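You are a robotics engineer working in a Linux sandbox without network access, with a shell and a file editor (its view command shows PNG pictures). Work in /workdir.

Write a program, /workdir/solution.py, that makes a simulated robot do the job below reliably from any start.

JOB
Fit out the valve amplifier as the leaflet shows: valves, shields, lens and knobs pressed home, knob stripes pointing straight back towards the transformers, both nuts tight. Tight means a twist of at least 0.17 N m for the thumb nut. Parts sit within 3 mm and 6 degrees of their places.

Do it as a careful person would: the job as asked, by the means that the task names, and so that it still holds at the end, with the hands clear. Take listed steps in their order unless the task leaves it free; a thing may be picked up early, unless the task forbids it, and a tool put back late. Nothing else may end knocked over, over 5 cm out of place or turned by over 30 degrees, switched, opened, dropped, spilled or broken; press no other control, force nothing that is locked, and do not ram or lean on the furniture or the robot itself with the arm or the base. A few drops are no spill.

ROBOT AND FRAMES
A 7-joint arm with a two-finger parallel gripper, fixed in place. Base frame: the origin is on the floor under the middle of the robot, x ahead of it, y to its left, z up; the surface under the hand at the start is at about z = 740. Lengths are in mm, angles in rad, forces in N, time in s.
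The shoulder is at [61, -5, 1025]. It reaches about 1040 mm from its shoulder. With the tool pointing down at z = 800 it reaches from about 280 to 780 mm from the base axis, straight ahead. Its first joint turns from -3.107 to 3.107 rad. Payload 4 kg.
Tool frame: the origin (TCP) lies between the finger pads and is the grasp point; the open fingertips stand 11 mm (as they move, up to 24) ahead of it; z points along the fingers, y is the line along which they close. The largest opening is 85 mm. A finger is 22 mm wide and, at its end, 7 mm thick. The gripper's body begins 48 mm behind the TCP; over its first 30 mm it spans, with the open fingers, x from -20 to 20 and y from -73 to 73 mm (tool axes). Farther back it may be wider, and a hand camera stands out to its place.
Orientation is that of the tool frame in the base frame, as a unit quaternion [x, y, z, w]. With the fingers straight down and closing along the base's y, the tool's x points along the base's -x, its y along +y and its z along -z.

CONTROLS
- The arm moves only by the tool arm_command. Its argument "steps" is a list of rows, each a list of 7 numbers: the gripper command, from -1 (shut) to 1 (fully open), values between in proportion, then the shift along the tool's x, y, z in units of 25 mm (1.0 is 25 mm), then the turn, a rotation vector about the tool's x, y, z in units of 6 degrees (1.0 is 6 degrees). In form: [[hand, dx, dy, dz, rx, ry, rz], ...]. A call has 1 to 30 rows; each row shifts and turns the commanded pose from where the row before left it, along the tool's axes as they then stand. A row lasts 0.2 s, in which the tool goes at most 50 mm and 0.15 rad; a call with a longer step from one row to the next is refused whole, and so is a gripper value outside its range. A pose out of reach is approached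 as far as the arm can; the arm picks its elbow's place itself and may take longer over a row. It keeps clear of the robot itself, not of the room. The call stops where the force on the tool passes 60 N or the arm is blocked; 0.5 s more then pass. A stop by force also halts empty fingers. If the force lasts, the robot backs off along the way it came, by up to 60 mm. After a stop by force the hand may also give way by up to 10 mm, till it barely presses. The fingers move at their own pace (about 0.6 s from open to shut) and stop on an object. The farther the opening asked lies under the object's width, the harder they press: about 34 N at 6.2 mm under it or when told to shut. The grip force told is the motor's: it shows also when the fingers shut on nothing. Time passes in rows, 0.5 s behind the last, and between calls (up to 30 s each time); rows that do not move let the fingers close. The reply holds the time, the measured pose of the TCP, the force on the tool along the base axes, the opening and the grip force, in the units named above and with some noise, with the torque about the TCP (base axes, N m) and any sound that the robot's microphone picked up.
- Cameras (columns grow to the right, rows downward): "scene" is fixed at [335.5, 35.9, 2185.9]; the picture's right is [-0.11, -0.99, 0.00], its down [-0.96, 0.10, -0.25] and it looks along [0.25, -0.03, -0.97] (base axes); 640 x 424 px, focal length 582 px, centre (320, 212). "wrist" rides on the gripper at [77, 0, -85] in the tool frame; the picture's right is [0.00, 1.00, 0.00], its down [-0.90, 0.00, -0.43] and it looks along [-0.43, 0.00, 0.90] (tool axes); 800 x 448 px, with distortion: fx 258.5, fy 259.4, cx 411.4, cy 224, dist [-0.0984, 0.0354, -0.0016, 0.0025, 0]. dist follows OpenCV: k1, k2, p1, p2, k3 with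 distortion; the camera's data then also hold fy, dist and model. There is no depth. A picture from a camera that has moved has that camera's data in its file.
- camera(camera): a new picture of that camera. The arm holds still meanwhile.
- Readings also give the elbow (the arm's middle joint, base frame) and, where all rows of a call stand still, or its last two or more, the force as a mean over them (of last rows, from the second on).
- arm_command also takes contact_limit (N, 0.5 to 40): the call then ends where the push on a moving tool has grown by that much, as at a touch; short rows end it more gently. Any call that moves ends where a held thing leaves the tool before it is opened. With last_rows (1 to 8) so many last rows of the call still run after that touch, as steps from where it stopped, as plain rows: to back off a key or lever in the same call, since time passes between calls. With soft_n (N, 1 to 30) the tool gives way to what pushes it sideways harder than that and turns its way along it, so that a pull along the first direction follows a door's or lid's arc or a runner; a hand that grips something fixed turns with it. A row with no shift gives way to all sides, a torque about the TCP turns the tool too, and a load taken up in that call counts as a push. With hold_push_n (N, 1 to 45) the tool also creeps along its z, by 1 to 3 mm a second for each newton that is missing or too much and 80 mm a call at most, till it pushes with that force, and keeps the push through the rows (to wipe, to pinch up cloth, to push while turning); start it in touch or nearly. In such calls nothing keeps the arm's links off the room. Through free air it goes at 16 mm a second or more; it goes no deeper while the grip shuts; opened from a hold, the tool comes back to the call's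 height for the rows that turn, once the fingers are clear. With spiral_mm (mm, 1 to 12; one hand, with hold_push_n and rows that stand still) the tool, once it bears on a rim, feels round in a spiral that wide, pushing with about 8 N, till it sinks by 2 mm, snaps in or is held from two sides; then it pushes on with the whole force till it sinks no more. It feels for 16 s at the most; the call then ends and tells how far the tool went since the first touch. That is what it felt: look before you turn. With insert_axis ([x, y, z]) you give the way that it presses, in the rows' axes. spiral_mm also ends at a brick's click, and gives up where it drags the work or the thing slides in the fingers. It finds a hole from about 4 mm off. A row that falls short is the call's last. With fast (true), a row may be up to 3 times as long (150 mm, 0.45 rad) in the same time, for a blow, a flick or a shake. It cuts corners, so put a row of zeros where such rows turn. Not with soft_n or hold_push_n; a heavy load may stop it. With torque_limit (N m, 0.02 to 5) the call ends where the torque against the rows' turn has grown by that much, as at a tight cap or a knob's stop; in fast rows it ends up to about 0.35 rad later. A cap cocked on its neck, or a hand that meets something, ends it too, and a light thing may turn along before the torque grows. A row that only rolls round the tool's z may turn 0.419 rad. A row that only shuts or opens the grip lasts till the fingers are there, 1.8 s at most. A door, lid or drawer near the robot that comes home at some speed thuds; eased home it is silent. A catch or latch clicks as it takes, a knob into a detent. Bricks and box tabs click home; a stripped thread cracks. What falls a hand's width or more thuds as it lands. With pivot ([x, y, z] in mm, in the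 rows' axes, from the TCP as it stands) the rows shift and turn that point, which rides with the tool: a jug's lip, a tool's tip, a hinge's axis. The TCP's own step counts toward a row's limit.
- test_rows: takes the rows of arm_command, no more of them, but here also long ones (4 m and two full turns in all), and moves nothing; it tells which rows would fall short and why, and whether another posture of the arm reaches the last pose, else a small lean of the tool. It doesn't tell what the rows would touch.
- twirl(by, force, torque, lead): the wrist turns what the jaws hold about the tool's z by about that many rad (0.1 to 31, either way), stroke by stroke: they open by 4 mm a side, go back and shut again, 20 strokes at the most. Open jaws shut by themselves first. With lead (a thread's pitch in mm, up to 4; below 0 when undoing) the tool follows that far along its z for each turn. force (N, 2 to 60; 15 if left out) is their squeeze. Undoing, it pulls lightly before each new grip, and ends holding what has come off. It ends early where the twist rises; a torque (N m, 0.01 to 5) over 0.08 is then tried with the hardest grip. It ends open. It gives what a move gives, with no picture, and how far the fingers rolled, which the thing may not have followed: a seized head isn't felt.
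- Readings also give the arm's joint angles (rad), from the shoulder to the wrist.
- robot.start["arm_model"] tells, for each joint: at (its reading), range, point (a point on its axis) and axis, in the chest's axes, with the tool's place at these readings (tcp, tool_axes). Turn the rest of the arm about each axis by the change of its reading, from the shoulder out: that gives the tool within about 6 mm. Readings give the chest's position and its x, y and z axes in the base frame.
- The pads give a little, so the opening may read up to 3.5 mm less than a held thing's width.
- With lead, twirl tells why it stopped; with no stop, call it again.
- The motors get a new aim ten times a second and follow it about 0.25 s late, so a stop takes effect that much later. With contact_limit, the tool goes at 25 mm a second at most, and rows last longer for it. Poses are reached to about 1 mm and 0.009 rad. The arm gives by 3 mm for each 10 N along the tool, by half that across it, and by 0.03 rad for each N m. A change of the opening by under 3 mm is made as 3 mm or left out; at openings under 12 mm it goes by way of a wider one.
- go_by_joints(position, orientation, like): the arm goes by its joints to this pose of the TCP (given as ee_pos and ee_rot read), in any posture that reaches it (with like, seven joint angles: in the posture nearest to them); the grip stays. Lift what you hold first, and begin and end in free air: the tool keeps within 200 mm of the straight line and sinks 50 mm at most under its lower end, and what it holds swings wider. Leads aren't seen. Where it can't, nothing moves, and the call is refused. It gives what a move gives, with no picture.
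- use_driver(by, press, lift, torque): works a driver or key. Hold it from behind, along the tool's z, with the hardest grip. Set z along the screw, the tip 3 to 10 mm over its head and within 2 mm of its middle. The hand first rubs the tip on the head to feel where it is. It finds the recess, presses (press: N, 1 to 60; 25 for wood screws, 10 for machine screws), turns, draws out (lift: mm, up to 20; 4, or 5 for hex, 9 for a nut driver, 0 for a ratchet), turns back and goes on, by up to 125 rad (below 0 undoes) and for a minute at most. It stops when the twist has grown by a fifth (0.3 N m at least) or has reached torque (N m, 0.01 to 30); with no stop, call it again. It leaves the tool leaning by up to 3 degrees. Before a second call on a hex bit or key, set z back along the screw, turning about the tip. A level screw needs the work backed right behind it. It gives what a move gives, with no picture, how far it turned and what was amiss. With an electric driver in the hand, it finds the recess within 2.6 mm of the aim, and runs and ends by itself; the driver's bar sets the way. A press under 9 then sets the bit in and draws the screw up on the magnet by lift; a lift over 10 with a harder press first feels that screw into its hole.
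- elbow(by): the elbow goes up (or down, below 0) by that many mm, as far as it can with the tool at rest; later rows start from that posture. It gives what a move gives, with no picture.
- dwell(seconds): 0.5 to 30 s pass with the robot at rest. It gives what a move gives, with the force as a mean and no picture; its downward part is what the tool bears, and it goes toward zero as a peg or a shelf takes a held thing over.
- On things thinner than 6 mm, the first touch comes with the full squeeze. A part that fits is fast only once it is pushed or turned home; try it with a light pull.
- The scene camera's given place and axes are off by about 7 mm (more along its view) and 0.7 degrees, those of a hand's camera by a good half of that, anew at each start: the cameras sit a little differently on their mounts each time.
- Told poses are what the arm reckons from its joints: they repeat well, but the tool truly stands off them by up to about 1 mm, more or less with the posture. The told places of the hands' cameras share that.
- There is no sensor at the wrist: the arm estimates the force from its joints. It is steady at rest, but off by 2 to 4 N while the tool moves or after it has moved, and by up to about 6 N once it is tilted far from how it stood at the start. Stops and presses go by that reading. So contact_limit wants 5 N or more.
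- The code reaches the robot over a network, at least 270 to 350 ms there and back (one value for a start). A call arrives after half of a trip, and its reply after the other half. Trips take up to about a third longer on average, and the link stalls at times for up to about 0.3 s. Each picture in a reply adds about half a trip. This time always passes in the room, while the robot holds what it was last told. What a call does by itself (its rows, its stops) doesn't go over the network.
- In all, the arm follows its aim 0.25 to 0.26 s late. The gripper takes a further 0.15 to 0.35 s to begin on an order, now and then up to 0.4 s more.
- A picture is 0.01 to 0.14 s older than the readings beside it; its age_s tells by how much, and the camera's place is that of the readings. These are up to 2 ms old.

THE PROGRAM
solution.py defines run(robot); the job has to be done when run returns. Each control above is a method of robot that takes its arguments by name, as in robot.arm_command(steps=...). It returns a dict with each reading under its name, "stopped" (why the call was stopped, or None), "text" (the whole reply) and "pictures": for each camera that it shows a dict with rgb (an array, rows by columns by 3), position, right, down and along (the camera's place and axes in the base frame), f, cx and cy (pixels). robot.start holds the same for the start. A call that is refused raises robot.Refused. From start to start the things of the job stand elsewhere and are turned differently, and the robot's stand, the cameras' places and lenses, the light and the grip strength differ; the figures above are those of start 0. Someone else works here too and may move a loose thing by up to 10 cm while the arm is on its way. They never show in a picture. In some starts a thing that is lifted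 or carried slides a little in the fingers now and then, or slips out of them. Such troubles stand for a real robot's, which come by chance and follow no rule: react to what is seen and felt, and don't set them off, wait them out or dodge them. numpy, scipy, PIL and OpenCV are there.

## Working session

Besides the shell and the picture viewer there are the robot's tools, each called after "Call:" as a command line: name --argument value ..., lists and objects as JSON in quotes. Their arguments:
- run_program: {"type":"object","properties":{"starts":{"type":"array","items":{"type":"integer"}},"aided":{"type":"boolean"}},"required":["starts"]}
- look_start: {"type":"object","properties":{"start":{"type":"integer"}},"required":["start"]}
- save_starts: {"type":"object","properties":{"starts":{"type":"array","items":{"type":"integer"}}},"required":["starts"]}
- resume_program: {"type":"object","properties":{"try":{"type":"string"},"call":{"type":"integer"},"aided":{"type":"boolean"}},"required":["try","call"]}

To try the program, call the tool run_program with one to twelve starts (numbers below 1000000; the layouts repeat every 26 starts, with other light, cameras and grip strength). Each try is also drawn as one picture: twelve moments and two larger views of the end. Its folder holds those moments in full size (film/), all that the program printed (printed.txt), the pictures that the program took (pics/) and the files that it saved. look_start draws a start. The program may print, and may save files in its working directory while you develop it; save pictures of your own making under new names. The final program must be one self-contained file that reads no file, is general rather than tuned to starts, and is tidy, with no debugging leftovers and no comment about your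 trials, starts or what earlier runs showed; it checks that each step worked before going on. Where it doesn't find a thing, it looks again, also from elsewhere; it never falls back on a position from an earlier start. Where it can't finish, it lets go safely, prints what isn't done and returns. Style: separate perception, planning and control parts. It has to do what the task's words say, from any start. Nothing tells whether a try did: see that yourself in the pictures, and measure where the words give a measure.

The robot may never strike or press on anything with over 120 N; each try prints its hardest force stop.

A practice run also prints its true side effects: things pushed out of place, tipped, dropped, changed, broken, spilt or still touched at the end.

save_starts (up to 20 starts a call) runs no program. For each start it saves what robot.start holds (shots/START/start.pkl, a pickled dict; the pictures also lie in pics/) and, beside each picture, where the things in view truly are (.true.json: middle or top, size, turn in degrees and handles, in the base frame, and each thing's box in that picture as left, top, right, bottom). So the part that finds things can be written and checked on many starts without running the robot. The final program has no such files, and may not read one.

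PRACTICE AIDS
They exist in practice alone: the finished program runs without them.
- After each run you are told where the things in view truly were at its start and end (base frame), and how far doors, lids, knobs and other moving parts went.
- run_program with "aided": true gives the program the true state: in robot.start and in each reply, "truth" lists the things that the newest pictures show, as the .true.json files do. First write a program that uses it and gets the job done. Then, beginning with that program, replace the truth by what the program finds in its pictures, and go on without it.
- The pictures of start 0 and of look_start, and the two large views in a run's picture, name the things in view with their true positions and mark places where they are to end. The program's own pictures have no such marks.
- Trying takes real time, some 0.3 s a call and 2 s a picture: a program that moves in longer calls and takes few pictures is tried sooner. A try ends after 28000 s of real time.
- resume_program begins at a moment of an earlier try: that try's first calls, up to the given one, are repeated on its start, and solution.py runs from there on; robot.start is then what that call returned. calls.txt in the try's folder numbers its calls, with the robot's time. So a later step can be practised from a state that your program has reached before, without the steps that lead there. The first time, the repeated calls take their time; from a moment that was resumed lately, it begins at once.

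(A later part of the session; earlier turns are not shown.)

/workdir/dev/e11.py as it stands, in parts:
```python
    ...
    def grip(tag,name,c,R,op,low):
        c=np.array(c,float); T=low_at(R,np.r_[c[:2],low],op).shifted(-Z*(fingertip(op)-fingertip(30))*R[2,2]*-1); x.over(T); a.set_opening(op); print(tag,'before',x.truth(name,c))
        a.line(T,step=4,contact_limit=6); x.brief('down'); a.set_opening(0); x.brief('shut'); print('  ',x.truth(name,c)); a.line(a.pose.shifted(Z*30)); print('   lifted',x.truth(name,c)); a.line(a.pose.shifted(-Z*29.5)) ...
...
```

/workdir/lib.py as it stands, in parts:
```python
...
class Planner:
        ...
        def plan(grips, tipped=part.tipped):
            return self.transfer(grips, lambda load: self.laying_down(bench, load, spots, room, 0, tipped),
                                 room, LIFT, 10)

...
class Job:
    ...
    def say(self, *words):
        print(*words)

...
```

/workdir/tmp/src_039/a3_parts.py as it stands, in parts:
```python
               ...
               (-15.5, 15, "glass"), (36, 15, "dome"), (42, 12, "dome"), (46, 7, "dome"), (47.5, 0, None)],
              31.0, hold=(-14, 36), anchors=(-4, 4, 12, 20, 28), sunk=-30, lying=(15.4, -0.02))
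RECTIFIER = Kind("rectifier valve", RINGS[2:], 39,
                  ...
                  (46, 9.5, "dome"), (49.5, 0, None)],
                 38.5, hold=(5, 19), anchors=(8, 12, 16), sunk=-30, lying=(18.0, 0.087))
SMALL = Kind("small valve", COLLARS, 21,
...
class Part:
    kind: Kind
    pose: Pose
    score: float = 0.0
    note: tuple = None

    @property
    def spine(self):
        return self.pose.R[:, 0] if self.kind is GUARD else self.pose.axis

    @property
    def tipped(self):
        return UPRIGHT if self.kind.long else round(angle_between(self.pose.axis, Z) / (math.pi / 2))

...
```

```bash
cd /workdir && cat src/e_job.py
```

```text
# ======================================================================================
# The job
# ======================================================================================

ATTEMPTS = 18               # for each place
TIGHT = 0.25                # N m
THREAD_PITCH = 1.0
LIGHT_PUSH, TRIAL_PUSH, SPIRAL_PUSH, FULL_PUSH = 8.0, 12.0, 28.0, 36.0
MOST_SLIDE = 12.0           # how far a part may give way in the fingers while it is pressed


class Unfinished(Exception):
    """The job cannot go on."""


class Job:
    def __init__(self, robot):
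        self.arm = Arm(robot)
        self.planner = Planner(Kinematics(robot.start))
        self.correction = np.zeros(6)
        self.bench = None
        self.load = None            # the held part, in the tool frame
        self.taken_by = None        # the hold in which it was picked up
        self.fetched = set()        # parts that were laid on a free spot
        self.to_do = [kind for kind in LEAFLET_ORDER for _ in kind.places]

    def say(self, *words):
        print(*words)

    # ---- Getting about and looking ----

    def room(self):
        return self.bench.room() if self.bench else HeightMap(np.zeros(3))

    def travel(self, pose, near=None):
        """Swings through free air to a pose; False if there is no way."""
        kin, arm, room = self.planner.kin, self.arm, self.room()
        goal, _ = kin.posture(pose, *((arm.joints, 1.0) if near is None else (near, 5.0)))
        if goal is None or not hand_is_clear(room, [pose], arm.gap, roomy=True)[0]:
            return False
        if np.linalg.norm(pose.p - arm.pose.p) < 60 and np.abs(goal - arm.joints).max() < 0.3:
            return arm.follow([pose])
        route = self.planner.route(arm.joints, goal, room, arm.gap, self.load)
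        if not route:
            self.say("  no route", arm.joints.round(1), goal.round(1))
        for posture in route or ():
            way = self.planner.poses_along(arm.joints, posture, 12)[1:]
            way[-1] = pose if posture is goal else way[-1]
            if not arm.swing(way, posture):
                return False
        return bool(route) and np.linalg.norm(pose.p - arm.pose.p) < 8

    def go_over(self, hold):
        return self.travel(hold.way[-1], hold.posture)

    def shoot(self):
        return View(self.arm.picture(), self.arm.gap, self.correction)

    def look_from(self, poses):
        self.arm.set_opening(FULL_OPENING)
        return [self.shoot() for pose in poses if self.travel(self.planner.pulled_in(pose))]

    def sight_amplifier(self, pose):
        """The amplifier's rough pose, or None, and the view of it; a doubtful match gets a second look."""
        score, rough, views = 0.0, None, self.look_from([pose])
        if views:
            score, rough = find_amplifier(views[0])
        if 0.45 < score < 0.65 and 300 < np.linalg.norm(rough.p[:2]) < 950:
            views = self.look_from([overview_of(rough.p)]) or views
            score, rough = find_amplifier(views[0])
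        return rough if score > 0.56 else None, views

    def find_bench(self):
        """Finds the amplifier and what stands round it, and learns how the camera is mounted."""
        for attempt, pose in enumerate(overview_poses()):
            rough, views = self.sight_amplifier(pose)
            if not rough:
                continue
            views += self.look_from([*calibration_poses(rough, 0.3 * attempt), *survey_poses(rough, 0.03 * attempt)])
            amp, correction = calibrate(views, rough) or (None, None)
            leaflet = amp and find_leaflet(views, amp)
            if leaflet:
                self.correction = correction
                self.bench = Bench(amp, leaflet, fit_riser(views, leaflet), find_rack(views, amp, 560, 178))
                self.note_parts(views, amp.p, 640)
                self.bench.strangers = map_strangers(views, self.bench)
                return
        raise Unfinished("the amplifier and its leaflet were not found")

    def note_parts(self, views, centre, half, spare=()):
        """Looks anew for the loose parts round a centre; a known part that no view could show is kept.

        Of a spare kind one more is sought than is missing, as something else may have been taken for it.
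        """
        bench, room = self.bench, self.bench.room()
        expected = [part for part in bench.loose if np.abs(part.pose.p - centre)[:2].max() < half - 60
                    and best_views(part.pose.p, views, 1, room.clear_sight)]
        bench.loose = [part for part in bench.loose if part not in expected]
        bench.loose += find_parts(views, bench, [*bench.missing(), *spare], centre, half, expected)
        bench.guard_rest = bench.guard_rest or next((part.pose for part in bench.loose if part.kind is GUARD), None)

    def look_round(self, point):
        views, rack = self.look_from(poses_over(point)), self.bench.rack
        if views and rack and np.linalg.norm(rack.p - point) < 200:
            self.bench.rack = find_rack(views, rack, 40, 16) or rack
        self.note_parts(views, point, 200)

    def search(self, attempt, spare):
        views = self.look_from(survey_poses(self.bench.amp, 0.13 * (attempt % 3 - 1)))
        self.note_parts(views, self.bench.amp.p, 760, spare)

    # ---- Taking a part ----

    def back_out(self, hold):
        """Goes from where the tool is, at or near a hold, up the hold's way."""
        low = self.arm.pose.shifted(way_out(hold.tool) * max(hold.way[0].p[2] - self.arm.pose.p[2], 0))
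        self.arm.follow([low], 10.0)
        self.arm.follow([pose for pose in hold.way[1:] if pose.p[2] > low.p[2] or pose is hold.way[-1]])

    def look_closely(self, part, hold):
        """Goes most of the way to a hold and notes where the part lies; False if it is not about where it was."""
        arm = self.arm
        arm.set_opening(FULL_OPENING)
        if not self.go_over(hold):
            self.planner.mishaps.append(hold.tool)
            return False
        views, way = [self.shoot()], stand_off(hold, 65)
        if not hand_is_clear(self.room(), way, FULL_OPENING, roomy=True).all():
            arm.set_opening(hold.opening)
        if not arm.follow(way[1:]):
            self.planner.mishaps.append(hold.tool)
            self.back_out(hold)
            return False
        views.append(self.shoot())
        seen = fit_part(GUARD, part.pose, views) if part.kind is GUARD else examine(part, views, self.bench)
        moved = np.linalg.norm(seen.pose.p - part.pose.p)
        self.say(f"  seen {seen.score:.2f} moved {moved:.1f} {math.degrees(angle_between(seen.pose.axis, part.pose.axis)):.0f}", seen.note and np.round(seen.note, 2))
        if self.bench.believes(seen) and moved < 12:
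            tipped, part.pose, part.score = part.tipped, seen.pose, seen.score
            if part.tipped == tipped:
                return True
        self.planner.mishaps.append(hold.tool)
        self.back_out(hold)
        self.look_round(part.pose.p)
        return False

    def enter(self, hold):
        """Goes from over a hold into it; False if something is in the way."""
        arm = self.arm
        arm.set_opening(hold.opening)
        if not arm.follow([pose for pose in hold.way[1:2] if pose.p[2] < arm.pose.p[2]] + hold.way[:1], 12.0):
            return False
        arm.settle(hold.way[0])
        return arm.feel_to(hold.tool)

    def take(self, part, plan, replan):
        """Picks a part up; gives the plan as fitted to a close look, or None."""
        if not self.look_closely(part, plan.grip):
            return None
        arm, rough, plan = self.arm, plan, replan(plan.grip.tool)
        if not plan or plan.cost > rough.cost + 2.5:
            self.say("  plan lost")
            self.planner.mishaps.append(rough.grip.tool)
            self.back_out(rough.grip)
            return None
        if self.enter(plan.grip):
            tool = arm.pose
            if part.flat:
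                arm.follow([plan.grip.tool.shifted(-1.6 * Z)])
            arm.set_opening(0)
            self.say(f"  gap {arm.gap - part.kind.width:.1f} off", (tool.p - plan.grip.tool.p).round(1))
            if arm.holds(part.kind):
                self.bench.loose.remove(part)
                self.load, self.taken_by = plan.load, plan.grip
            else:
                arm.set_opening(plan.grip.opening)
        else:
            self.say("  touched", (arm.pose.p - plan.grip.tool.p).round(1))
        if not self.load:
            self.planner.mishaps.append(plan.grip.tool)
        self.back_out(plan.grip)
        if self.still_holding():
            return plan
        self.look_round(part.pose.p)
        return None

    def still_holding(self):
        if self.load and not self.arm.holds(self.load.kind):
            self.say("  lost", self.arm.gap, self.arm.pose.p.round())
            self.load = None
        return self.load is not None

    # ---- Moving a part to where it is easier to take ----

    def lay_down(self, release):
        """Lays the held part on the table; True if it was let go there."""
        arm = self.arm
        if not self.go_over(release) or not self.still_holding():
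            return False
        lowered = arm.follow(release.way[1::-1])
        if lowered:
            arm.feel_to(release.tool.shifted(-2 * Z), 5)
            self.say("  laid", (arm.pose.p - release.tool.p).round(1))
        laid = self.still_holding() and lowered
        if laid:
            part = Part(self.load.kind, release.tool @ self.load.pose)
            part.pose, self.load = come_to_rest(part, self.bench.supports()), None
            arm.set_opening(release.opening)
            self.bench.loose.append(part)
            self.fetched.add(part)
        self.back_out(release)
        return laid

    def put_away_load(self):
        """Lays the held part, if there is one, on a free spot, or else back where it lay."""
        if not self.still_holding():
            return
        for release in itertools.chain(self.planner.putting_down(self.bench, self.load, self.arm.joints),
                                       [self.taken_by]):
            if self.lay_down(release):
                self.look_round(release.tool.p)
            if not self.still_holding():
                return
        raise Unfinished("there is no room to lay a part down")

    def fetch(self, part, plan):
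        plan = self.take(part, plan, lambda like: self.planner.fetching(self.bench, part, self.arm.joints, like))
        if plan and self.lay_down(plan.release) and plan.grip.opening > part.kind.width + 15:
            self.look_round((plan.release.tool @ plan.load.pose).p)

    def shove(self, part, plan):
        arm, before = self.arm, part.pose.p
        if not self.look_closely(part, plan.start):
            return
        start, end = (plan.start.shifted(part.pose.p - before), plan.end.shifted(part.pose.p - before))
        run = end.tool.p - start.tool.p
        if self.enter(start.shifted(8 * plan.on_top * Z)):
            if plan.on_top:
                arm.drag(start.tool, run)
            else:
                arm.feel_to(end.tool, 12)
        if np.linalg.norm(arm.pose.p - start.tool.p) < np.linalg.norm(arm.pose.p - end.tool.p):
            self.planner.mishaps.append(start.tool)
        self.say("  shoved", (arm.pose.p - end.tool.p).round(1))
        self.back_out(end.shifted((arm.pose.p - end.tool.p) * [1, 1, 0]))
        self.look_round(before + run / 2)

    # ---- Fitting a part ----

    def soundings(self, kind, lines):
        """Sets the held part down along one upright line of the tool after another.

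        Yields the line, the force read in free air, and how far over its seat the part stands.
        """
        arm, seat = self.arm, lines[0].p[2]
        hover, arm.sounds = arm.pose.p[2], ""
        for line in lines:
            arm.follow([arm.pose.at_height(hover), line.at_height(hover)])
            arm.settle(line.at_height(hover))
            unloaded = arm.force[2]
            arm.feel_to(line.at_height(seat - 8), 6)
            self.say("  touch", (arm.pose.p - lines[0].p).round(1))
            if not self.still_holding():
                return
            yield line, unloaded, arm.pose.p[2] - seat
            hover = max(seat + kind.rim + 5, arm.pose.p[2] + 4)

    def press_home(self, kind, release):
        """Finds the hole or the collar under the held part and presses it home; True if it snapped."""
        arm, seat, bottomed = self.arm, release.p[2], 0
        spirals = [4, 6, 8] if kind.rubs else []
        for line, unloaded, short in self.soundings(kind, probing_lines(release, kind)):
            arm.press_down(line, unloaded, FULL_PUSH if short < 5 else TRIAL_PUSH, FULL_PUSH, seat - MOST_SLIDE)
            self.say("  press", (arm.pose.p - release.p).round(1), arm.snapped)
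            if spirals and not arm.snapped and arm.pose.p[2] > seat + 6:
                arm.spiral_in(spirals.pop(0), SPIRAL_PUSH)
                self.say("  spiral", (arm.pose.p - release.p).round(1), arm.snapped)
            bottomed += arm.pose.p[2] < seat + 5
            if arm.snapped or bottomed == 2 or arm.pose.p[2] < seat - 0.7 * MOST_SLIDE:
                break
        return arm.snapped

    def set_on_studs(self, kind, release):
        """Lowers the held guard or nut over the studs; True if it went down over them."""
        arm, lines, highest = self.arm, probing_lines(release, kind), None
        for line, unloaded, short in self.soundings(kind, lines[:7] + lines):
            if highest is None or short < highest - 0.5:
                arm.press_down(line, unloaded, LIGHT_PUSH, LIGHT_PUSH, release.p[2] - 4)
                short = arm.pose.p[2] - release.p[2]
                self.say("  press", (self.arm.pose.p - release.p).round(1), False)
            highest = max(short, highest or short)
            if short < (max(4, highest - 13) if kind is GUARD else max(7.5, highest - 3)):
                return True
        return False

    def stripe_error(self, place):
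        """How far the stripe of the knob in the fingers is turned from straight back, or None if it is not seen."""
        seat = self.bench.seat(KNOB, place, KNOB.yaws[0])
        seen = stripe_pose(Pose(seat.R, self.arm.pose(self.load.pose.p)), self.shoot(), 60)
        self.say("  stripe", seen and round(math.degrees(wrap(bearing(seen.R[:, 0]) - bearing(seat.R[:, 0]))), 1))
        return seen and wrap(bearing(seen.R[:, 0]) - bearing(seat.R[:, 0]))

    def slip_on_shaft(self, release):
        """Finds the shaft under the held knob; gives the force read in free air, or None if it is not found."""
        arm, on_shaft, spirals = self.arm, release.p[2] + 6, [4, 6, 8]
        for line, unloaded, _ in self.soundings(KNOB, probing_lines(release, KNOB)):
            if arm.pose.p[2] > on_shaft:
                arm.press_down(line, unloaded, LIGHT_PUSH, LIGHT_PUSH, on_shaft)
                self.say("  press", (arm.pose.p - release.p).round(1), False)
            if arm.pose.p[2] > on_shaft and spirals:
                arm.spiral_in(spirals.pop(0), LIGHT_PUSH)
                self.say("  spiral", (arm.pose.p - release.p).round(1), arm.snapped)
            if arm.pose.p[2] <= on_shaft:
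                return unloaded
        return None

    def fit_knob(self, place, release):
        """Slips the held knob on its shaft, turns its stripe straight back and presses it home; True if it snapped."""
        arm, shaft = self.arm, self.bench.seat(KNOB, place).p
        error = self.stripe_error(place)
        unloaded = None if error is None else self.slip_on_shaft(release.turned(-Z * error, shaft))
        if unloaded is None:
            return False
        for _ in range(4):
            error = self.stripe_error(place)
            if abs(error or 0) < math.radians(1.7):
                break
            arm.twist(-error, shaft)
        if not arm.snapped:
            arm.press_down(arm.pose, unloaded, FULL_PUSH, FULL_PUSH, release.p[2] - MOST_SLIDE)
        self.say("  press", (arm.pose.p - release.p).round(1), arm.snapped)
        return arm.snapped

    def straddle_nut(self, place):
        """Brings the open fingers round a nut that sits on its stud; gives the hold."""
        for _ in range(4):
            hold = self.planner.screwing(self.bench, place, self.arm.joints)
            if not hold:
                break
            if self.go_over(hold):
                if self.enter(hold):
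                    return hold
                self.back_out(hold)
            self.planner.mishaps.append(hold.tool)
        raise Unfinished("a nut on its stud could not be taken hold of")

    def tighten(self, place):
        """Screws down a nut that sits on its stud."""
        arm, hold, confirmed = self.arm, self.straddle_nut(place), 0
        for _ in range(25):
            confirmed = confirmed + 1 if arm.screw_down(6, TIGHT, THREAD_PITCH) else 0
            self.say("  twirl", (arm.pose.p - hold.tool.p).round(1), confirmed, arm.text.split("fingers rolled")[-1].split())
            if arm.gap < NUT.width + 6:
                arm.set_opening(hold.opening)
            rolled = axes_from(hold.tool.axis, arm.pose.R[:, 0])
            if confirmed == 2:
                break
            arm.settle(Pose(rolled, hold.tool.p))
        self.back_out(replace(hold, way=[Pose(rolled, pose.p) for pose in hold.way]))
        if confirmed < 2:
            raise Unfinished("a nut did not get tight")

    def seat(self, kind, place, release):
        """Brings the held part from over its place on to it; True if it got there."""
        if not self.arm.follow(release.way[1::-1]):
            return False
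        if kind in (GUARD, NUT):
            return self.set_on_studs(kind, release.tool)
        return self.fit_knob(place, release.tool) if kind is KNOB else self.press_home(kind, release.tool)

    def install(self, part, place, plan):
        arm, kind = self.arm, part.kind
        plan = self.take(part, plan, lambda like: self.planner.fitting(self.bench, part, place, arm.joints, like))
        if not plan or not self.go_over(plan.release) or not self.still_holding():
            return
        seated = self.seat(kind, place, plan.release)
        if seated:
            self.bench.fitted[kind, place] = Part(kind, plan.release.tool @ plan.load.pose)
            self.load = None
            arm.set_opening(plan.release.opening)
        elif self.still_holding():
            self.planner.mishaps.append(plan.release.tool)
        self.back_out(plan.release)
        if seated and kind is NUT:
            self.tighten(place)

    # ---- The whole job ----

    def moves(self, kind, place, shove_first):
        """Moves that would bring a place a step nearer to being filled, the most promising first."""
        planner, bench, near = self.planner, self.bench, self.arm.joints
        parts = sorted((part for part in bench.loose if part.kind is kind),
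                       key=lambda part: (part not in self.fetched, planner.trouble_at(part.pose.p)))
        last_resorts = []
        if parts and shove_first:
            yield self.shove, parts[0], planner.shoving(bench, parts[0], near)
        for part in parts:
            direct = None if part.tipped else planner.fitting(bench, part, place, near)
            if direct and (direct.cost < 8 or part in self.fetched):
                yield self.install, part, place, direct
            fetch = planner.fetching(bench, part, near) if part.tipped or part not in self.fetched else None
            if fetch and fetch.grip.cost < 10:
                yield self.fetch, part, fetch
            last_resorts += [(self.install, part, place, direct), (self.fetch, part, fetch)]
        for part in parts:
            yield self.shove, part, planner.shoving(bench, part, near)
        yield from last_resorts

    def fill(self, kind, place):
        setbacks = 0
        for attempt in range(ATTEMPTS):
            missing, mishaps = len(self.bench.missing()), len(self.planner.mishaps)
            moves = self.moves(kind, place, shove_first=setbacks % 3 == 2)
            action, *arguments = next((move for move in moves if move[-1]), [None])
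            if action:
                self.say(kind.name, place, {"install": "fit"}.get(action.__name__, action.__name__), arguments[0].pose.p[:2].round(), arguments[0].tipped, round(getattr(arguments[-1], "cost", 0), 1))
                action(*arguments)
                self.put_away_load()
            if (kind, place) in self.bench.fitted:
                return
            setbacks = setbacks + 1 if len(self.planner.mishaps) > mishaps else 0
            if not action or len(self.bench.missing()) > missing or attempt % 6 == 5:
                self.say(f"{kind.name} search")
                self.search(attempt, [] if action or kind in self.bench.missing() else [kind])
        raise Unfinished(f"a {kind.name} could not be found or fitted")

    def work(self):
        self.find_bench()
        for kind in LEAFLET_ORDER:
            for place in sorted(kind.places, key=lambda place: -np.linalg.norm(self.bench.seat(kind, place).p[:2])):
                self.fill(kind, place)
                self.to_do.remove(kind)

    def let_go(self):
        """Rises clear of everything and lays down what is still held."""
        self.arm.feel_to(self.planner.pulled_in(self.arm.pose.at_height(max(self.arm.pose.p[2], TRAVEL_Z))), 15)
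        self.put_away_load()


def run(robot):
    job = Job(robot)
    for step in (job.work, job.let_go):
        try:
            step()
        except (Unfinished, robot.Refused) as reason:
            print("Stopped:", reason)
    if job.to_do:
        print("Not fitted:", ", ".join(kind.name for kind in job.to_do))
    else:
        print("All parts are fitted and both nuts are tight.")
```

```bash
cd /workdir && cat src/d_control.py src/c4_looks.py dev/wrap.py; sed -n 240,275p src/b2_parts.py
```

```text
# ======================================================================================
# Control
# ======================================================================================


class Arm:
    """Sends moves to the robot and keeps its latest readings."""

    def __init__(self, robot):
        self.robot = robot
        self.opening = FULL_OPENING
        self.sounds = ""
        self.note(robot.start)

    def note(self, reply):
        """Keeps a reply's readings; False if its call was stopped."""
        self.pose = Pose(Rotation.from_quat(reply["ee_rot"]).as_matrix(), reply["ee_pos"])
        self.joints = np.array(reply["joint angles"])
        self.gap, self.force = reply["finger_gap"], np.array(reply["wrist_force"])
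        self.text = reply.get("text", "")
        self.sounds += "".join(line for line in self.text.splitlines() if line.startswith("heard"))
        return not reply.get("stopped")

    def row(self, shift=(0, 0, 0), rotation=(0, 0, 0)):
        return [self.opening / FULL_OPENING * 2 - 1, *(float(v) / 25 for v in shift),
                *(math.degrees(v) / 6 for v in rotation)]

    def rows(self, start, goal, step):
        rotation = Rotation.from_matrix(start.R.T @ goal.R).as_rotvec()
        shift = goal.p - start.p
        count = math.ceil(max(np.linalg.norm(shift) / step, np.linalg.norm(rotation) / 0.12, 1))
        frames = start.R @ Rotation.from_rotvec(np.outer(np.arange(count) / count, rotation)).as_matrix()
        return [self.row(R.T @ shift / count, rotation / count) for R in frames]

    def run_rows(self, rows, **options):
        return all(self.note(self.robot.arm_command(steps=rows[first:first + 30], **options))
                   for first in range(0, len(rows), 30))

    def follow(self, poses, step=25.0, **options):
        """Moves in straight lines through some poses; False if the move was stopped."""
        legs = itertools.pairwise([self.pose, *poses])
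        return self.run_rows([row for start, goal in legs for row in self.rows(start, goal, step)], **options)

    def settle(self, goal):
        """Takes out what is left between the tool and a pose that it has all but reached."""
        if np.linalg.norm(goal.p - self.pose.p) > 0.5 or np.trace(goal.R.T @ self.pose.R) < 3 - 0.005 ** 2:
            self.follow([goal], 10.0)

    def feel_to(self, goal, limit=8.0):
        """Moves slowly to a pose; False if the tool touched something first."""
        return self.follow([goal], 4.0, contact_limit=limit)

    def swing(self, way, posture):
        """Goes by the joints to the last of some poses, or through them all if that is refused; False if stopped."""
        try:
            return self.note(self.robot.go_by_joints(position=way[-1].p.tolist(), like=posture.tolist(),
                                                     orientation=Rotation.from_matrix(way[-1].R).as_quat().tolist()))
        except self.robot.Refused:
            self.say("  refused", self.joints.round(1), posture.round(1))
            return self.follow(way)

    def set_opening(self, opening):
        if opening != self.opening:
            self.opening = float(opening)
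            self.run_rows([self.row()])

    def holds(self, kind):
        return kind.width - 4.5 < self.gap < kind.width + 2.5

    @property
    def snapped(self):
        return "snap" in self.sounds

    def press_down(self, line, unloaded, least, most, floor):
        """Pushes the held part down a line, harder as it yields, till it snaps home; then eases off.

        The arm bends under a push, so each short step also steers the tool back to the line.
        """
        aim, touch = self.pose, self.pose.p[2]
        for _ in range(16):
            step = line.at_height(self.pose.p[2] - 3)
            aim = aim @ self.pose.inverse() @ step
            if not self.follow([step]):
                return
            enough = min(least + 8 * (touch - self.pose.p[2]), most)
            if self.snapped or self.force[2] - unloaded > enough or self.pose.p[2] < floor:
                break
        self.say("   push", round(self.force[2] - unloaded), round(touch - self.pose.p[2], 1))
        self.run_rows(self.rows(aim, self.pose, 25.0))

    def spiral_in(self, width, force):
        """Feels round on a rim for the hole, and presses the held part into it."""
        self.run_rows([self.row()] * 2, hold_push_n=force, spiral_mm=width, insert_axis=(-Z @ self.pose.R).tolist())

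    def twist(self, angle, about):
        """Turns the held part about the upright through a point."""
        pivot = self.pose.inverse()(about).tolist()
        self.run_rows([self.row(rotation=Z @ self.pose.R * angle / 4)] * 4, pivot=pivot)

    def drag(self, touch, by):
        """Comes down to bear lightly on what it touches at about a pose, moves level, and rises again."""
        for depth in (3, 5, 7):
            self.follow([touch.shifted(-depth * Z)], 1.5)
            if self.pose.p[2] > touch.p[2] - depth + 1.2:
                break
        self.follow([self.pose.shifted(by)], 3.0)
        self.follow([self.pose.shifted(10 * Z)], 2.0)

    def screw_down(self, angle, torque, pitch):
        """Turns a nut clockwise by about this angle, and ends open; True if the twist rose to the torque."""
        self.note(self.robot.twirl(by=angle, force=15, torque=torque, lead=pitch))
        self.opening = self.gap
        return "rose to the torque" in self.text

    def picture(self):
        return self.robot.camera(camera="wrist")["pictures"]["wrist"]


# ---- Where to look from ----


def camera_pose(eye, look, up):
    """The tool's pose that has the hand camera at eye; up is where the top of its picture points."""
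    return Pose(axes_from(look, np.cross(look, up)), eye) @ CAMERA_ON_HAND.inverse()


def look_outward(angle, radius, height, tilt):
    outward = heading(angle)
    return camera_pose(outward * radius + height * Z, outward * tilt - Z, outward)


def overview_poses():
    """Poses from which to look for the amplifier, the likeliest first."""
    return [look_outward(math.radians(angle), 520, 1200, tilt)
            for tilt in (0.09, 0.3) for angle in (-15, 25, -55, 65, -95, 105)]


def overview_of(point):
    """A pose that shows a spot from high up, clear of the fingers."""
    outward = heading(bearing(point))
    eye = outward * np.clip(np.linalg.norm(point[:2]) - 60, 450, 600) + 1200 * Z
    return camera_pose(eye, point - 110 * outward - eye, outward)


def calibration_poses(amp, spin):
    """Poses that show the deck from all round."""
    outward = heading(bearing(amp.p))
    for roll, tilt in ((-100, 25), (-50, 10), (50, 10), (120, 20)):
        up, look = turn(Z, math.radians(roll) + spin) @ outward, unit(outward * math.tan(math.radians(tilt)) - Z)
        pose = camera_pose(amp.p - outward * 20 - up * 50 - look * 265, look, up)
        yield pose.shifted(max(950 - pose.p[2], 0) * Z)


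def survey_poses(amp, spin):
    """Poses that show the whole table round the amplifier."""
    rings = ((430, -0.05, (-36, 0, 36)), (570, 0, (45, 15, -15, -45)),
             (min(720, np.linalg.norm(amp.p[:2]) + 130), 0.2, (-42, -21, 0, 21, 42)))
    near_edge = [heading(bearing(amp.p) + spin + angle) for angle in (0.4, -0.4)]
    return ([camera_pose(380 * outward + 1080 * Z, -Z, np.cross(Z, outward)) for outward in near_edge]
            + [look_outward(bearing(amp.p) + math.radians(angle) + spin, radius, 1080, tilt)
               for radius, tilt, angles in rings for angle in angles])


def poses_over(point):
    """Poses that show a spot on the table from above, from three sides; the fingers hide another patch in each."""
    outward = heading(bearing(point))
    for side, back, short in ((0, 0, 100), (-0.17, 60, 0), (0.17, 60, 50)):
        eye = heading(bearing(point) + side) * np.clip(np.linalg.norm(point[:2]) - back, 430, 760) + 1080 * Z
        yield camera_pose(eye, point - short * outward - eye, outward)


def stand_off(hold, height):
    """The way from the travelling height down to where the tool is this far over a hold, and the rest of it."""
    way = [hold.tool, *hold.way]
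    i = next(i for i, pose in enumerate(way) if pose.p[2] > hold.tool.p[2] + height)
    stop = between(way[i - 1], way[i], (hold.tool.p[2] + height - way[i - 1].p[2]) / (way[i].p[2] - way[i - 1].p[2]))
    return way[:i - 1:-1] + [stop]


def probing_lines(tool, kind):
    """A pose of the tool over a part's place, and then others ever farther round it.

    The pads centre a part between them, so the poses spread less that way.
    """
    across = unit(tool.R[:, 1] * [1, 1, 0])
    spots = [(i + j % 2 / 2, 0.8 * j) for i in range(-4, 5) for j in range(-2, 3)]
    spots.sort(key=lambda spot: math.hypot(spot[0], 1.3 * spot[1]))
    return [tool.shifted(kind.play * (x * np.cross(across, Z) + y * across)) for x, y in spots[:kind.tries]]


# ---- development wrapper: logs every call so that a try can be replayed ----
import pickle as _pickle, time as _time


class _Logged:
    def __init__(self, robot):
        self._robot, self.Refused, self.start = robot, robot.Refused, robot.start
        self._file = open("log.pkl", "wb")
        self._n = 0
        self._save("start", {}, robot.start)

    def _save(self, name, args, reply):
        if isinstance(reply, dict) and reply.get("pictures"):
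            reply = dict(reply, pictures={c: dict(p, rgb=None) for c, p in reply["pictures"].items()})
        _pickle.dump((self._n, name, args, reply), self._file)
        self._file.flush()

    def __getattr__(self, name):
        def call(**args):
            self._n += 1
            try:
                reply = getattr(self._robot, name)(**args)
            except self.Refused as refusal:
                self._save(name, args, str(refusal))
                raise
            self._save(name, args, reply)
            if isinstance(reply, dict) and reply.get("time_s", 0) > globals().get("DEV_LIMIT", 4200):
                raise SystemExit("dev time limit")
            return reply
        return call


_plain_run = run


def run(robot):
    try:
        _plain_run(_Logged(robot))
    except SystemExit as e:
        print(e)
    import resource
    open("say.txt", "a").write("peak MB %d\n" % (resource.getrusage(resource.RUSAGE_SELF).ru_maxrss / 1024))


import builtins as _b, traceback as _tb
_LOG = [None]


def _say(self, *words):
    with open("say.txt", "a") as f:
        _b.print(getattr(self.arm.robot, "_n", 0), *words, file=f)


if "Job" in globals():
    Job.say = _say
    Arm.say = lambda self, *w: _say(type("J", (), {"arm": self})(), *w)
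    """Fits a nut, a knob or the lens, which may have fallen on its side or on its head.

    Some views hardly tell whether it lies, or which end is its top; then what was known of it decides.
    """
    kind = known.kind

    def fit(near, tipped, yaws=(0,)):
        poses = [come_to_rest(Part(kind, resting_pose(kind, *near.pose.p[:2], known.yaw + yaw, tipped)), supports)
                 for yaw in yaws]
        return fit_resting(kind, max(poses, key=lambda pose: Likeness(kind, pose, views)([pose])[0]), views, supports)

    standing = fit(known, UPRIGHT)
    if standing.score < LIKELY / 2:
        return standing
    lying = fit(standing, ON_SIDE, degrees_range(180, 30)[1:])
    standing = max(standing, fit(lying, UPRIGHT), key=lambda part: part.score)
    on_head = fit(standing, ON_HEAD)
    if bore_evidence(on_head, views) > 0.1:
        standing = on_head
    lying.note = standing.note = (standing.score, lying.score, bore_evidence(on_head, views))
    if lying.score > standing.score + (-0.03 if known.lies else 0.01):
        return replace(lying, pose=end_over_end(lying.pose)) if lying.pose.axis @ known.pose.axis < -0.5 else lying
    if kind is KNOB and not standing.tipped:
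        nearest = min(views, key=lambda view: np.linalg.norm(view.lens.pose.p - standing.pose.p))
        standing.pose = stripe_pose(standing.pose, nearest) or standing.pose
    return standing


def overlap(a, b):
    """True if one part's core runs through the other."""
    def core(part):
        return part.pose.p + np.outer(np.linspace(-1, 1, 24) * part.kind.core, part.spine)

    apart = np.linalg.norm(core(a)[:, None] - core(b), axis=2).min()
    return apart < 0.7 * (a.kind.radius + b.kind.radius)
```

```bash
cd /workdir && export OMP_NUM_THREADS=1 && python - <<'E'
from dev.ed import sub
sub('a3_parts.py', '''              31.0, hold=(-14, 36), anchors=(-4, 4, 12, 20, 28), sunk=-30, lying=(15.4, -0.02))''',
 '''              31.0, hold=(-14, 36), anchors=(-4, 4, 12, 20, 28), sunk=-30, lying=(15.4, -0.02), play=2.7, tries=7)''')
sub('a3_parts.py', '''38.5, hold=(5, 19), anchors=(8, 12, 16), sunk=-30, lying=(18.0, 0.087))''',
 '''38.5, hold=(5, 19), anchors=(8, 12, 16), sunk=-30, lying=(18.0, 0.087), play=2.7, tries=7)''')
sub('c4_looks.py', 'np.cross(across, Z)', 'np.cross(Z, across)')
E
cat > dev/clean.py <<'E'
"""Builds the final file from src without the development output."""
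import glob, re, sys
s = "".join(open(f).read() for f in sorted(glob.glob("/workdir/src/[a-e]*.py")))
def cut(a, b=""):
    global s
    assert s.count(a) == 1, (s.count(a), a)
    s = s.replace(a, b)
cut('''    def say(self, *words):
        print(*words)

''')
cut('''        if not route:
            self.say("  no route", arm.joints.round(1), goal.round(1))
''')
cut('''        else:
            self.say("  touched", (arm.pose.p - plan.grip.tool.p).round(1))
''')
cut('''            tool = arm.pose
            if part.flat:''', '''            if part.flat:''')
cut("    note: tuple = None\n")
s = re.sub(r"^ *self\.say\(.*\n", "", s, flags=re.M)
s = re.sub(r"^ *lying\.note = .*\n", "", s, flags=re.M)
assert "say(" not in s
open(sys.argv[1], "w").write(s)
E
python dev/clean.py tmp/clean.py && python -m py_compile tmp/clean.py && wc tmp/clean.py && awk 'length>120{print FILENAME":"FNR": "length}' tmp/clean.py; python -m pyflakes tmp/clean.py 2>&1 | head; sed -n 1,60p tmp/clean.py
```

```text
  2288  13930 113502 tmp/clean.py
tmp/clean.py:1632: 121
python3.13: No module named pyflakes
"""Fits out the valve amplifier: valves, shields, guard, nuts, knobs and lens.

The file has five parts: descriptions of the things, perception, planning, control and the job.
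Lengths are in mm and forces in N; angles are in rad unless a name or a comment says degrees.
"""
import functools
import itertools
import math
from dataclasses import dataclass, field, replace

import cv2
import numpy as np
from scipy.optimize import least_squares
from scipy.spatial.transform import Rotation

# ======================================================================================
# Geometry and descriptions of the things
# ======================================================================================

X, Y, Z = np.eye(3)


def unit(v):
    v = np.asarray(v, float)
    return v / np.maximum(np.linalg.norm(v, axis=-1, keepdims=True), 1e-12)


def heading(angle):
    return np.array([math.cos(angle), math.sin(angle), 0.0])


def bearing(v):
    return math.atan2(v[1], v[0])


def wrap(angle):
    return (angle + math.pi) % math.tau - math.pi


def turn(axis, angle):
    """Rotation matrices about one axis; the angle may be an array."""
    x, y, z = axis
    cross = np.array([[0, -z, y], [z, 0, -x], [-y, x, 0]])
    angle = np.asarray(angle, float)[..., None, None]
    return np.eye(3) + np.sin(angle) * cross + (1 - np.cos(angle)) * (cross @ cross)


def axes_from(z, x):
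    """The frame with this z axis whose x axis is nearest to the given one."""
    z = unit(z)
    x = unit(x - np.dot(x, z) * z)
    return np.column_stack([x, np.cross(z, x), z])


def angle_between(a, b):
    return math.acos(np.clip(np.dot(unit(a), unit(b)), -1, 1))


class Pose:
    """A rigid placement: rotation matrix R and position p."""
```

```bash
cd /workdir && sed -n 1622,1650p tmp/clean.py; cat > tmp/unused.py <<'E'
import ast, re, sys, collections
src=open(sys.argv[1]).read(); t=ast.parse(src)
names=collections.Counter(re.findall(r"[A-Za-z_]\w*", re.sub(r'""".*?"""|#.*', '', src, flags=0)))
defs=set()
for n in ast.walk(t):
    if isinstance(n,(ast.FunctionDef,ast.ClassDef)): defs.add(n.name)
    if isinstance(n,ast.Name) and isinstance(n.ctx,ast.Store): defs.add(n.id)
    if isinstance(n,ast.Attribute) and isinstance(n.ctx,ast.Store): defs.add(n.attr)
    if isinstance(n,ast.arg): defs.add(n.arg)
    if isinstance(n,ast.alias): defs.add(n.asname or n.name)
print("once:", sorted(d for d in defs if names[d]<=1))
for f in ast.walk(t):
    if isinstance(f,ast.FunctionDef):
        st={n.id for n in ast.walk(f) if isinstance(n,ast.Name) and isinstance(n.ctx,ast.Store)}|{a.arg for a in f.args.args}
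        ld={n.id for n in ast.walk(f) if isinstance(n,ast.Name) and isinstance(n.ctx,ast.Load)}
        u=st-ld-{'_','self'}
        if u: print(f.name,f.lineno,u)
E
python tmp/unused.py tmp/clean.py; grep -n "#" tmp/clean.py | grep -v "# ====\|# ----" | cut -c1-170 | head -90
```

```text
        def pushes(point, direction, length):
            for start in best(self.holds_behind(part, point, direction, full_room), 0, full_room):
                free = stays_over(full_room, [start.tool.shifted(direction * run) for run in range(50)],
                                  hand_points(0)[0], 0, 0)
                if not free.all():
                    yield start, direction * (length + free.argmin()), False

        def drags(direction, length):
            for run, share in itertools.product((2.2 * length, 1.4 * length), (0, -0.2, 0.2, -0.4, 0.4, -0.55, 0.55)):
                along = share * part.kind.top
                if abs(along + run * direction @ part.spine) < 0.82 * part.kind.top:    # at its very end it would tip up
                    yield from ((start, direction * run, True) for start in starts_on_top(along))

        ways = [pushes(*swing) for swing in self.guard_swings(part, room)] if part.kind is GUARD else []
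        ways += [drags(direction, length) if on_top else pushes(part.pose.p, direction, length) for
                 _, direction, length, on_top in sorted(self.useful_shifts(bench, part, room), key=lambda way: -way[0])]
        for start, run, on_top in itertools.chain(*ways):
            path = [start.tool.shifted(run * share) for share in np.linspace(0, 1, 12)]
            end = Hold(path[-1], 0.0, start.opening, self.kin.posture(path[-1], start.posture)[0])
            if (end.posture is not None and hand_is_clear(room, path, start.opening).all()
                    and self.add_way(start, full_room, LIFT) and self.add_way(end, room, LIFT)):
                return Shove(start, end, on_top)
        return None

    def poses_along(self, start, goal, count):
        """The tool's poses as the joints turn evenly from one posture to another."""
        p, R, _, _ = self.kin.forward(np.linspace(start, goal, count))
        return list(map(Pose, R, p))

once: ['__matmul__']
17:# Geometry and descriptions of the things
147:               (COLLARS, 12, 12, 12), (DIALS + [LAMP], 4, 4, 13)]      # places, half sizes and height
160:RISER_OPENING = (204.0, 17.0)       # the half width between its legs, and how far under its top that begins
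161:LEAFLET_SIZE = (420.0, 148.0, 262.0)        # it leans back on the riser
162:BENCH_HALF_WIDTH, BENCH_DEPTH = 680.0, 545.0        # the stretch of table before the riser
172:    places: list            # where on the deck the parts of this kind belong
173:    seat: float             # height of a fitted part's middle over the deck
174:    profile: list           # (height, radius, colour up to the next entry), from the bottom up
175:    width: float            # between the pads
176:    hold: tuple             # the stretch of the body that the pads may touch
177:    anchors: tuple          # points of that stretch to aim the fingers at
178:    sunk: float             # when it is fitted, there is no room for fingers below this height
179:    lying: tuple = None     # if it rests on its side: height of its middle and rise of its axis
180:    rise: float = 22.0      # how far over its seat it is well clear of all that stands there
181:    rim: float = 12.0       # how far over its seat it stands if it just misses
182:    play: float = 1.8       # the spacing of tries that are sure to hit its hole or stud
184:    rubs: bool = False      # whether it may be rubbed round on a rim without harm
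185:    yaws: tuple = tuple(np.radians(np.arange(0, 360, 15)))      # how it may be turned when fitted
237:GUARD_REST_BLOCKS = [(-70, 0, 8, 26, 14), (70, 0, 8, 26, 14), (0, 0, 70, 8, 5)]     # place, half sizes and height
240:UPRIGHT, ON_SIDE, ON_HEAD = range(3)        # by how many quarter turns a part that should stand has tipped over
303:# Perception
406:            wood &= coarse[..., 2] > np.percentile(coarse[wood, 2], 92) - 0.17      # the wall is greyer
575:LIKELY, SURE = 0.45, 0.7        # the least scores at which a part counts as seen: on bare table, and among strangers
984:    strangers: HeightMap = None                      # things that are no part of the job
986:    fitted: dict = field(default_factory=dict)       # by (kind, place)
1103:# Planning
1193:TRAVEL_Z = 1000.0       # the TCP's height on the way between things
1194:EASY_REACH = 712.0      # from the shoulder to the wrist, with some bend left in the elbow
1195:LIFT = 30.0             # a hold is entered and left in a straight line over at least this far
1238:PAD_SPOTS = [(0, 4.5), (0, 8), (0, 13), (0, 19), (-7, 4.5), (7, 4.5)]      # across a pad, and back from its tip
1249:    way: list = None        # the poses that lead from it up to the travelling height
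1307:    load: Part              # the part in the tool frame
1360:        self.mishaps = []       # poses of the tool at which a hold went wrong
1632:                if abs(along + run * direction @ part.spine) < 0.82 * part.kind.top:    # at its very end it would tip up
1749:# Control
1865:# The job
1868:ATTEMPTS = 18               # for each place
1869:TIGHT = 0.25                # N m
1872:MOST_SLIDE = 12.0           # how far a part may give way in the fingers while it is pressed
1885:        self.load = None            # the held part, in the tool frame
1886:        self.taken_by = None        # the hold in which it was picked up
1887:        self.fetched = set()        # parts that were laid on a free spot
```

```bash
cd /workdir && export OMP_NUM_THREADS=1 && python - <<'E'
from dev.ed import sub
sub('c3_planner.py', "0.82 * part.kind.top:    # at its very end it would tip up", "0.82 * part.kind.top:   # at its end it would tip up")
E
dev/build.sh lib.py; dev/build.sh solution.py dev/wrap.py; python -m py_compile solution.py && echo ok
```

```text
ok
```

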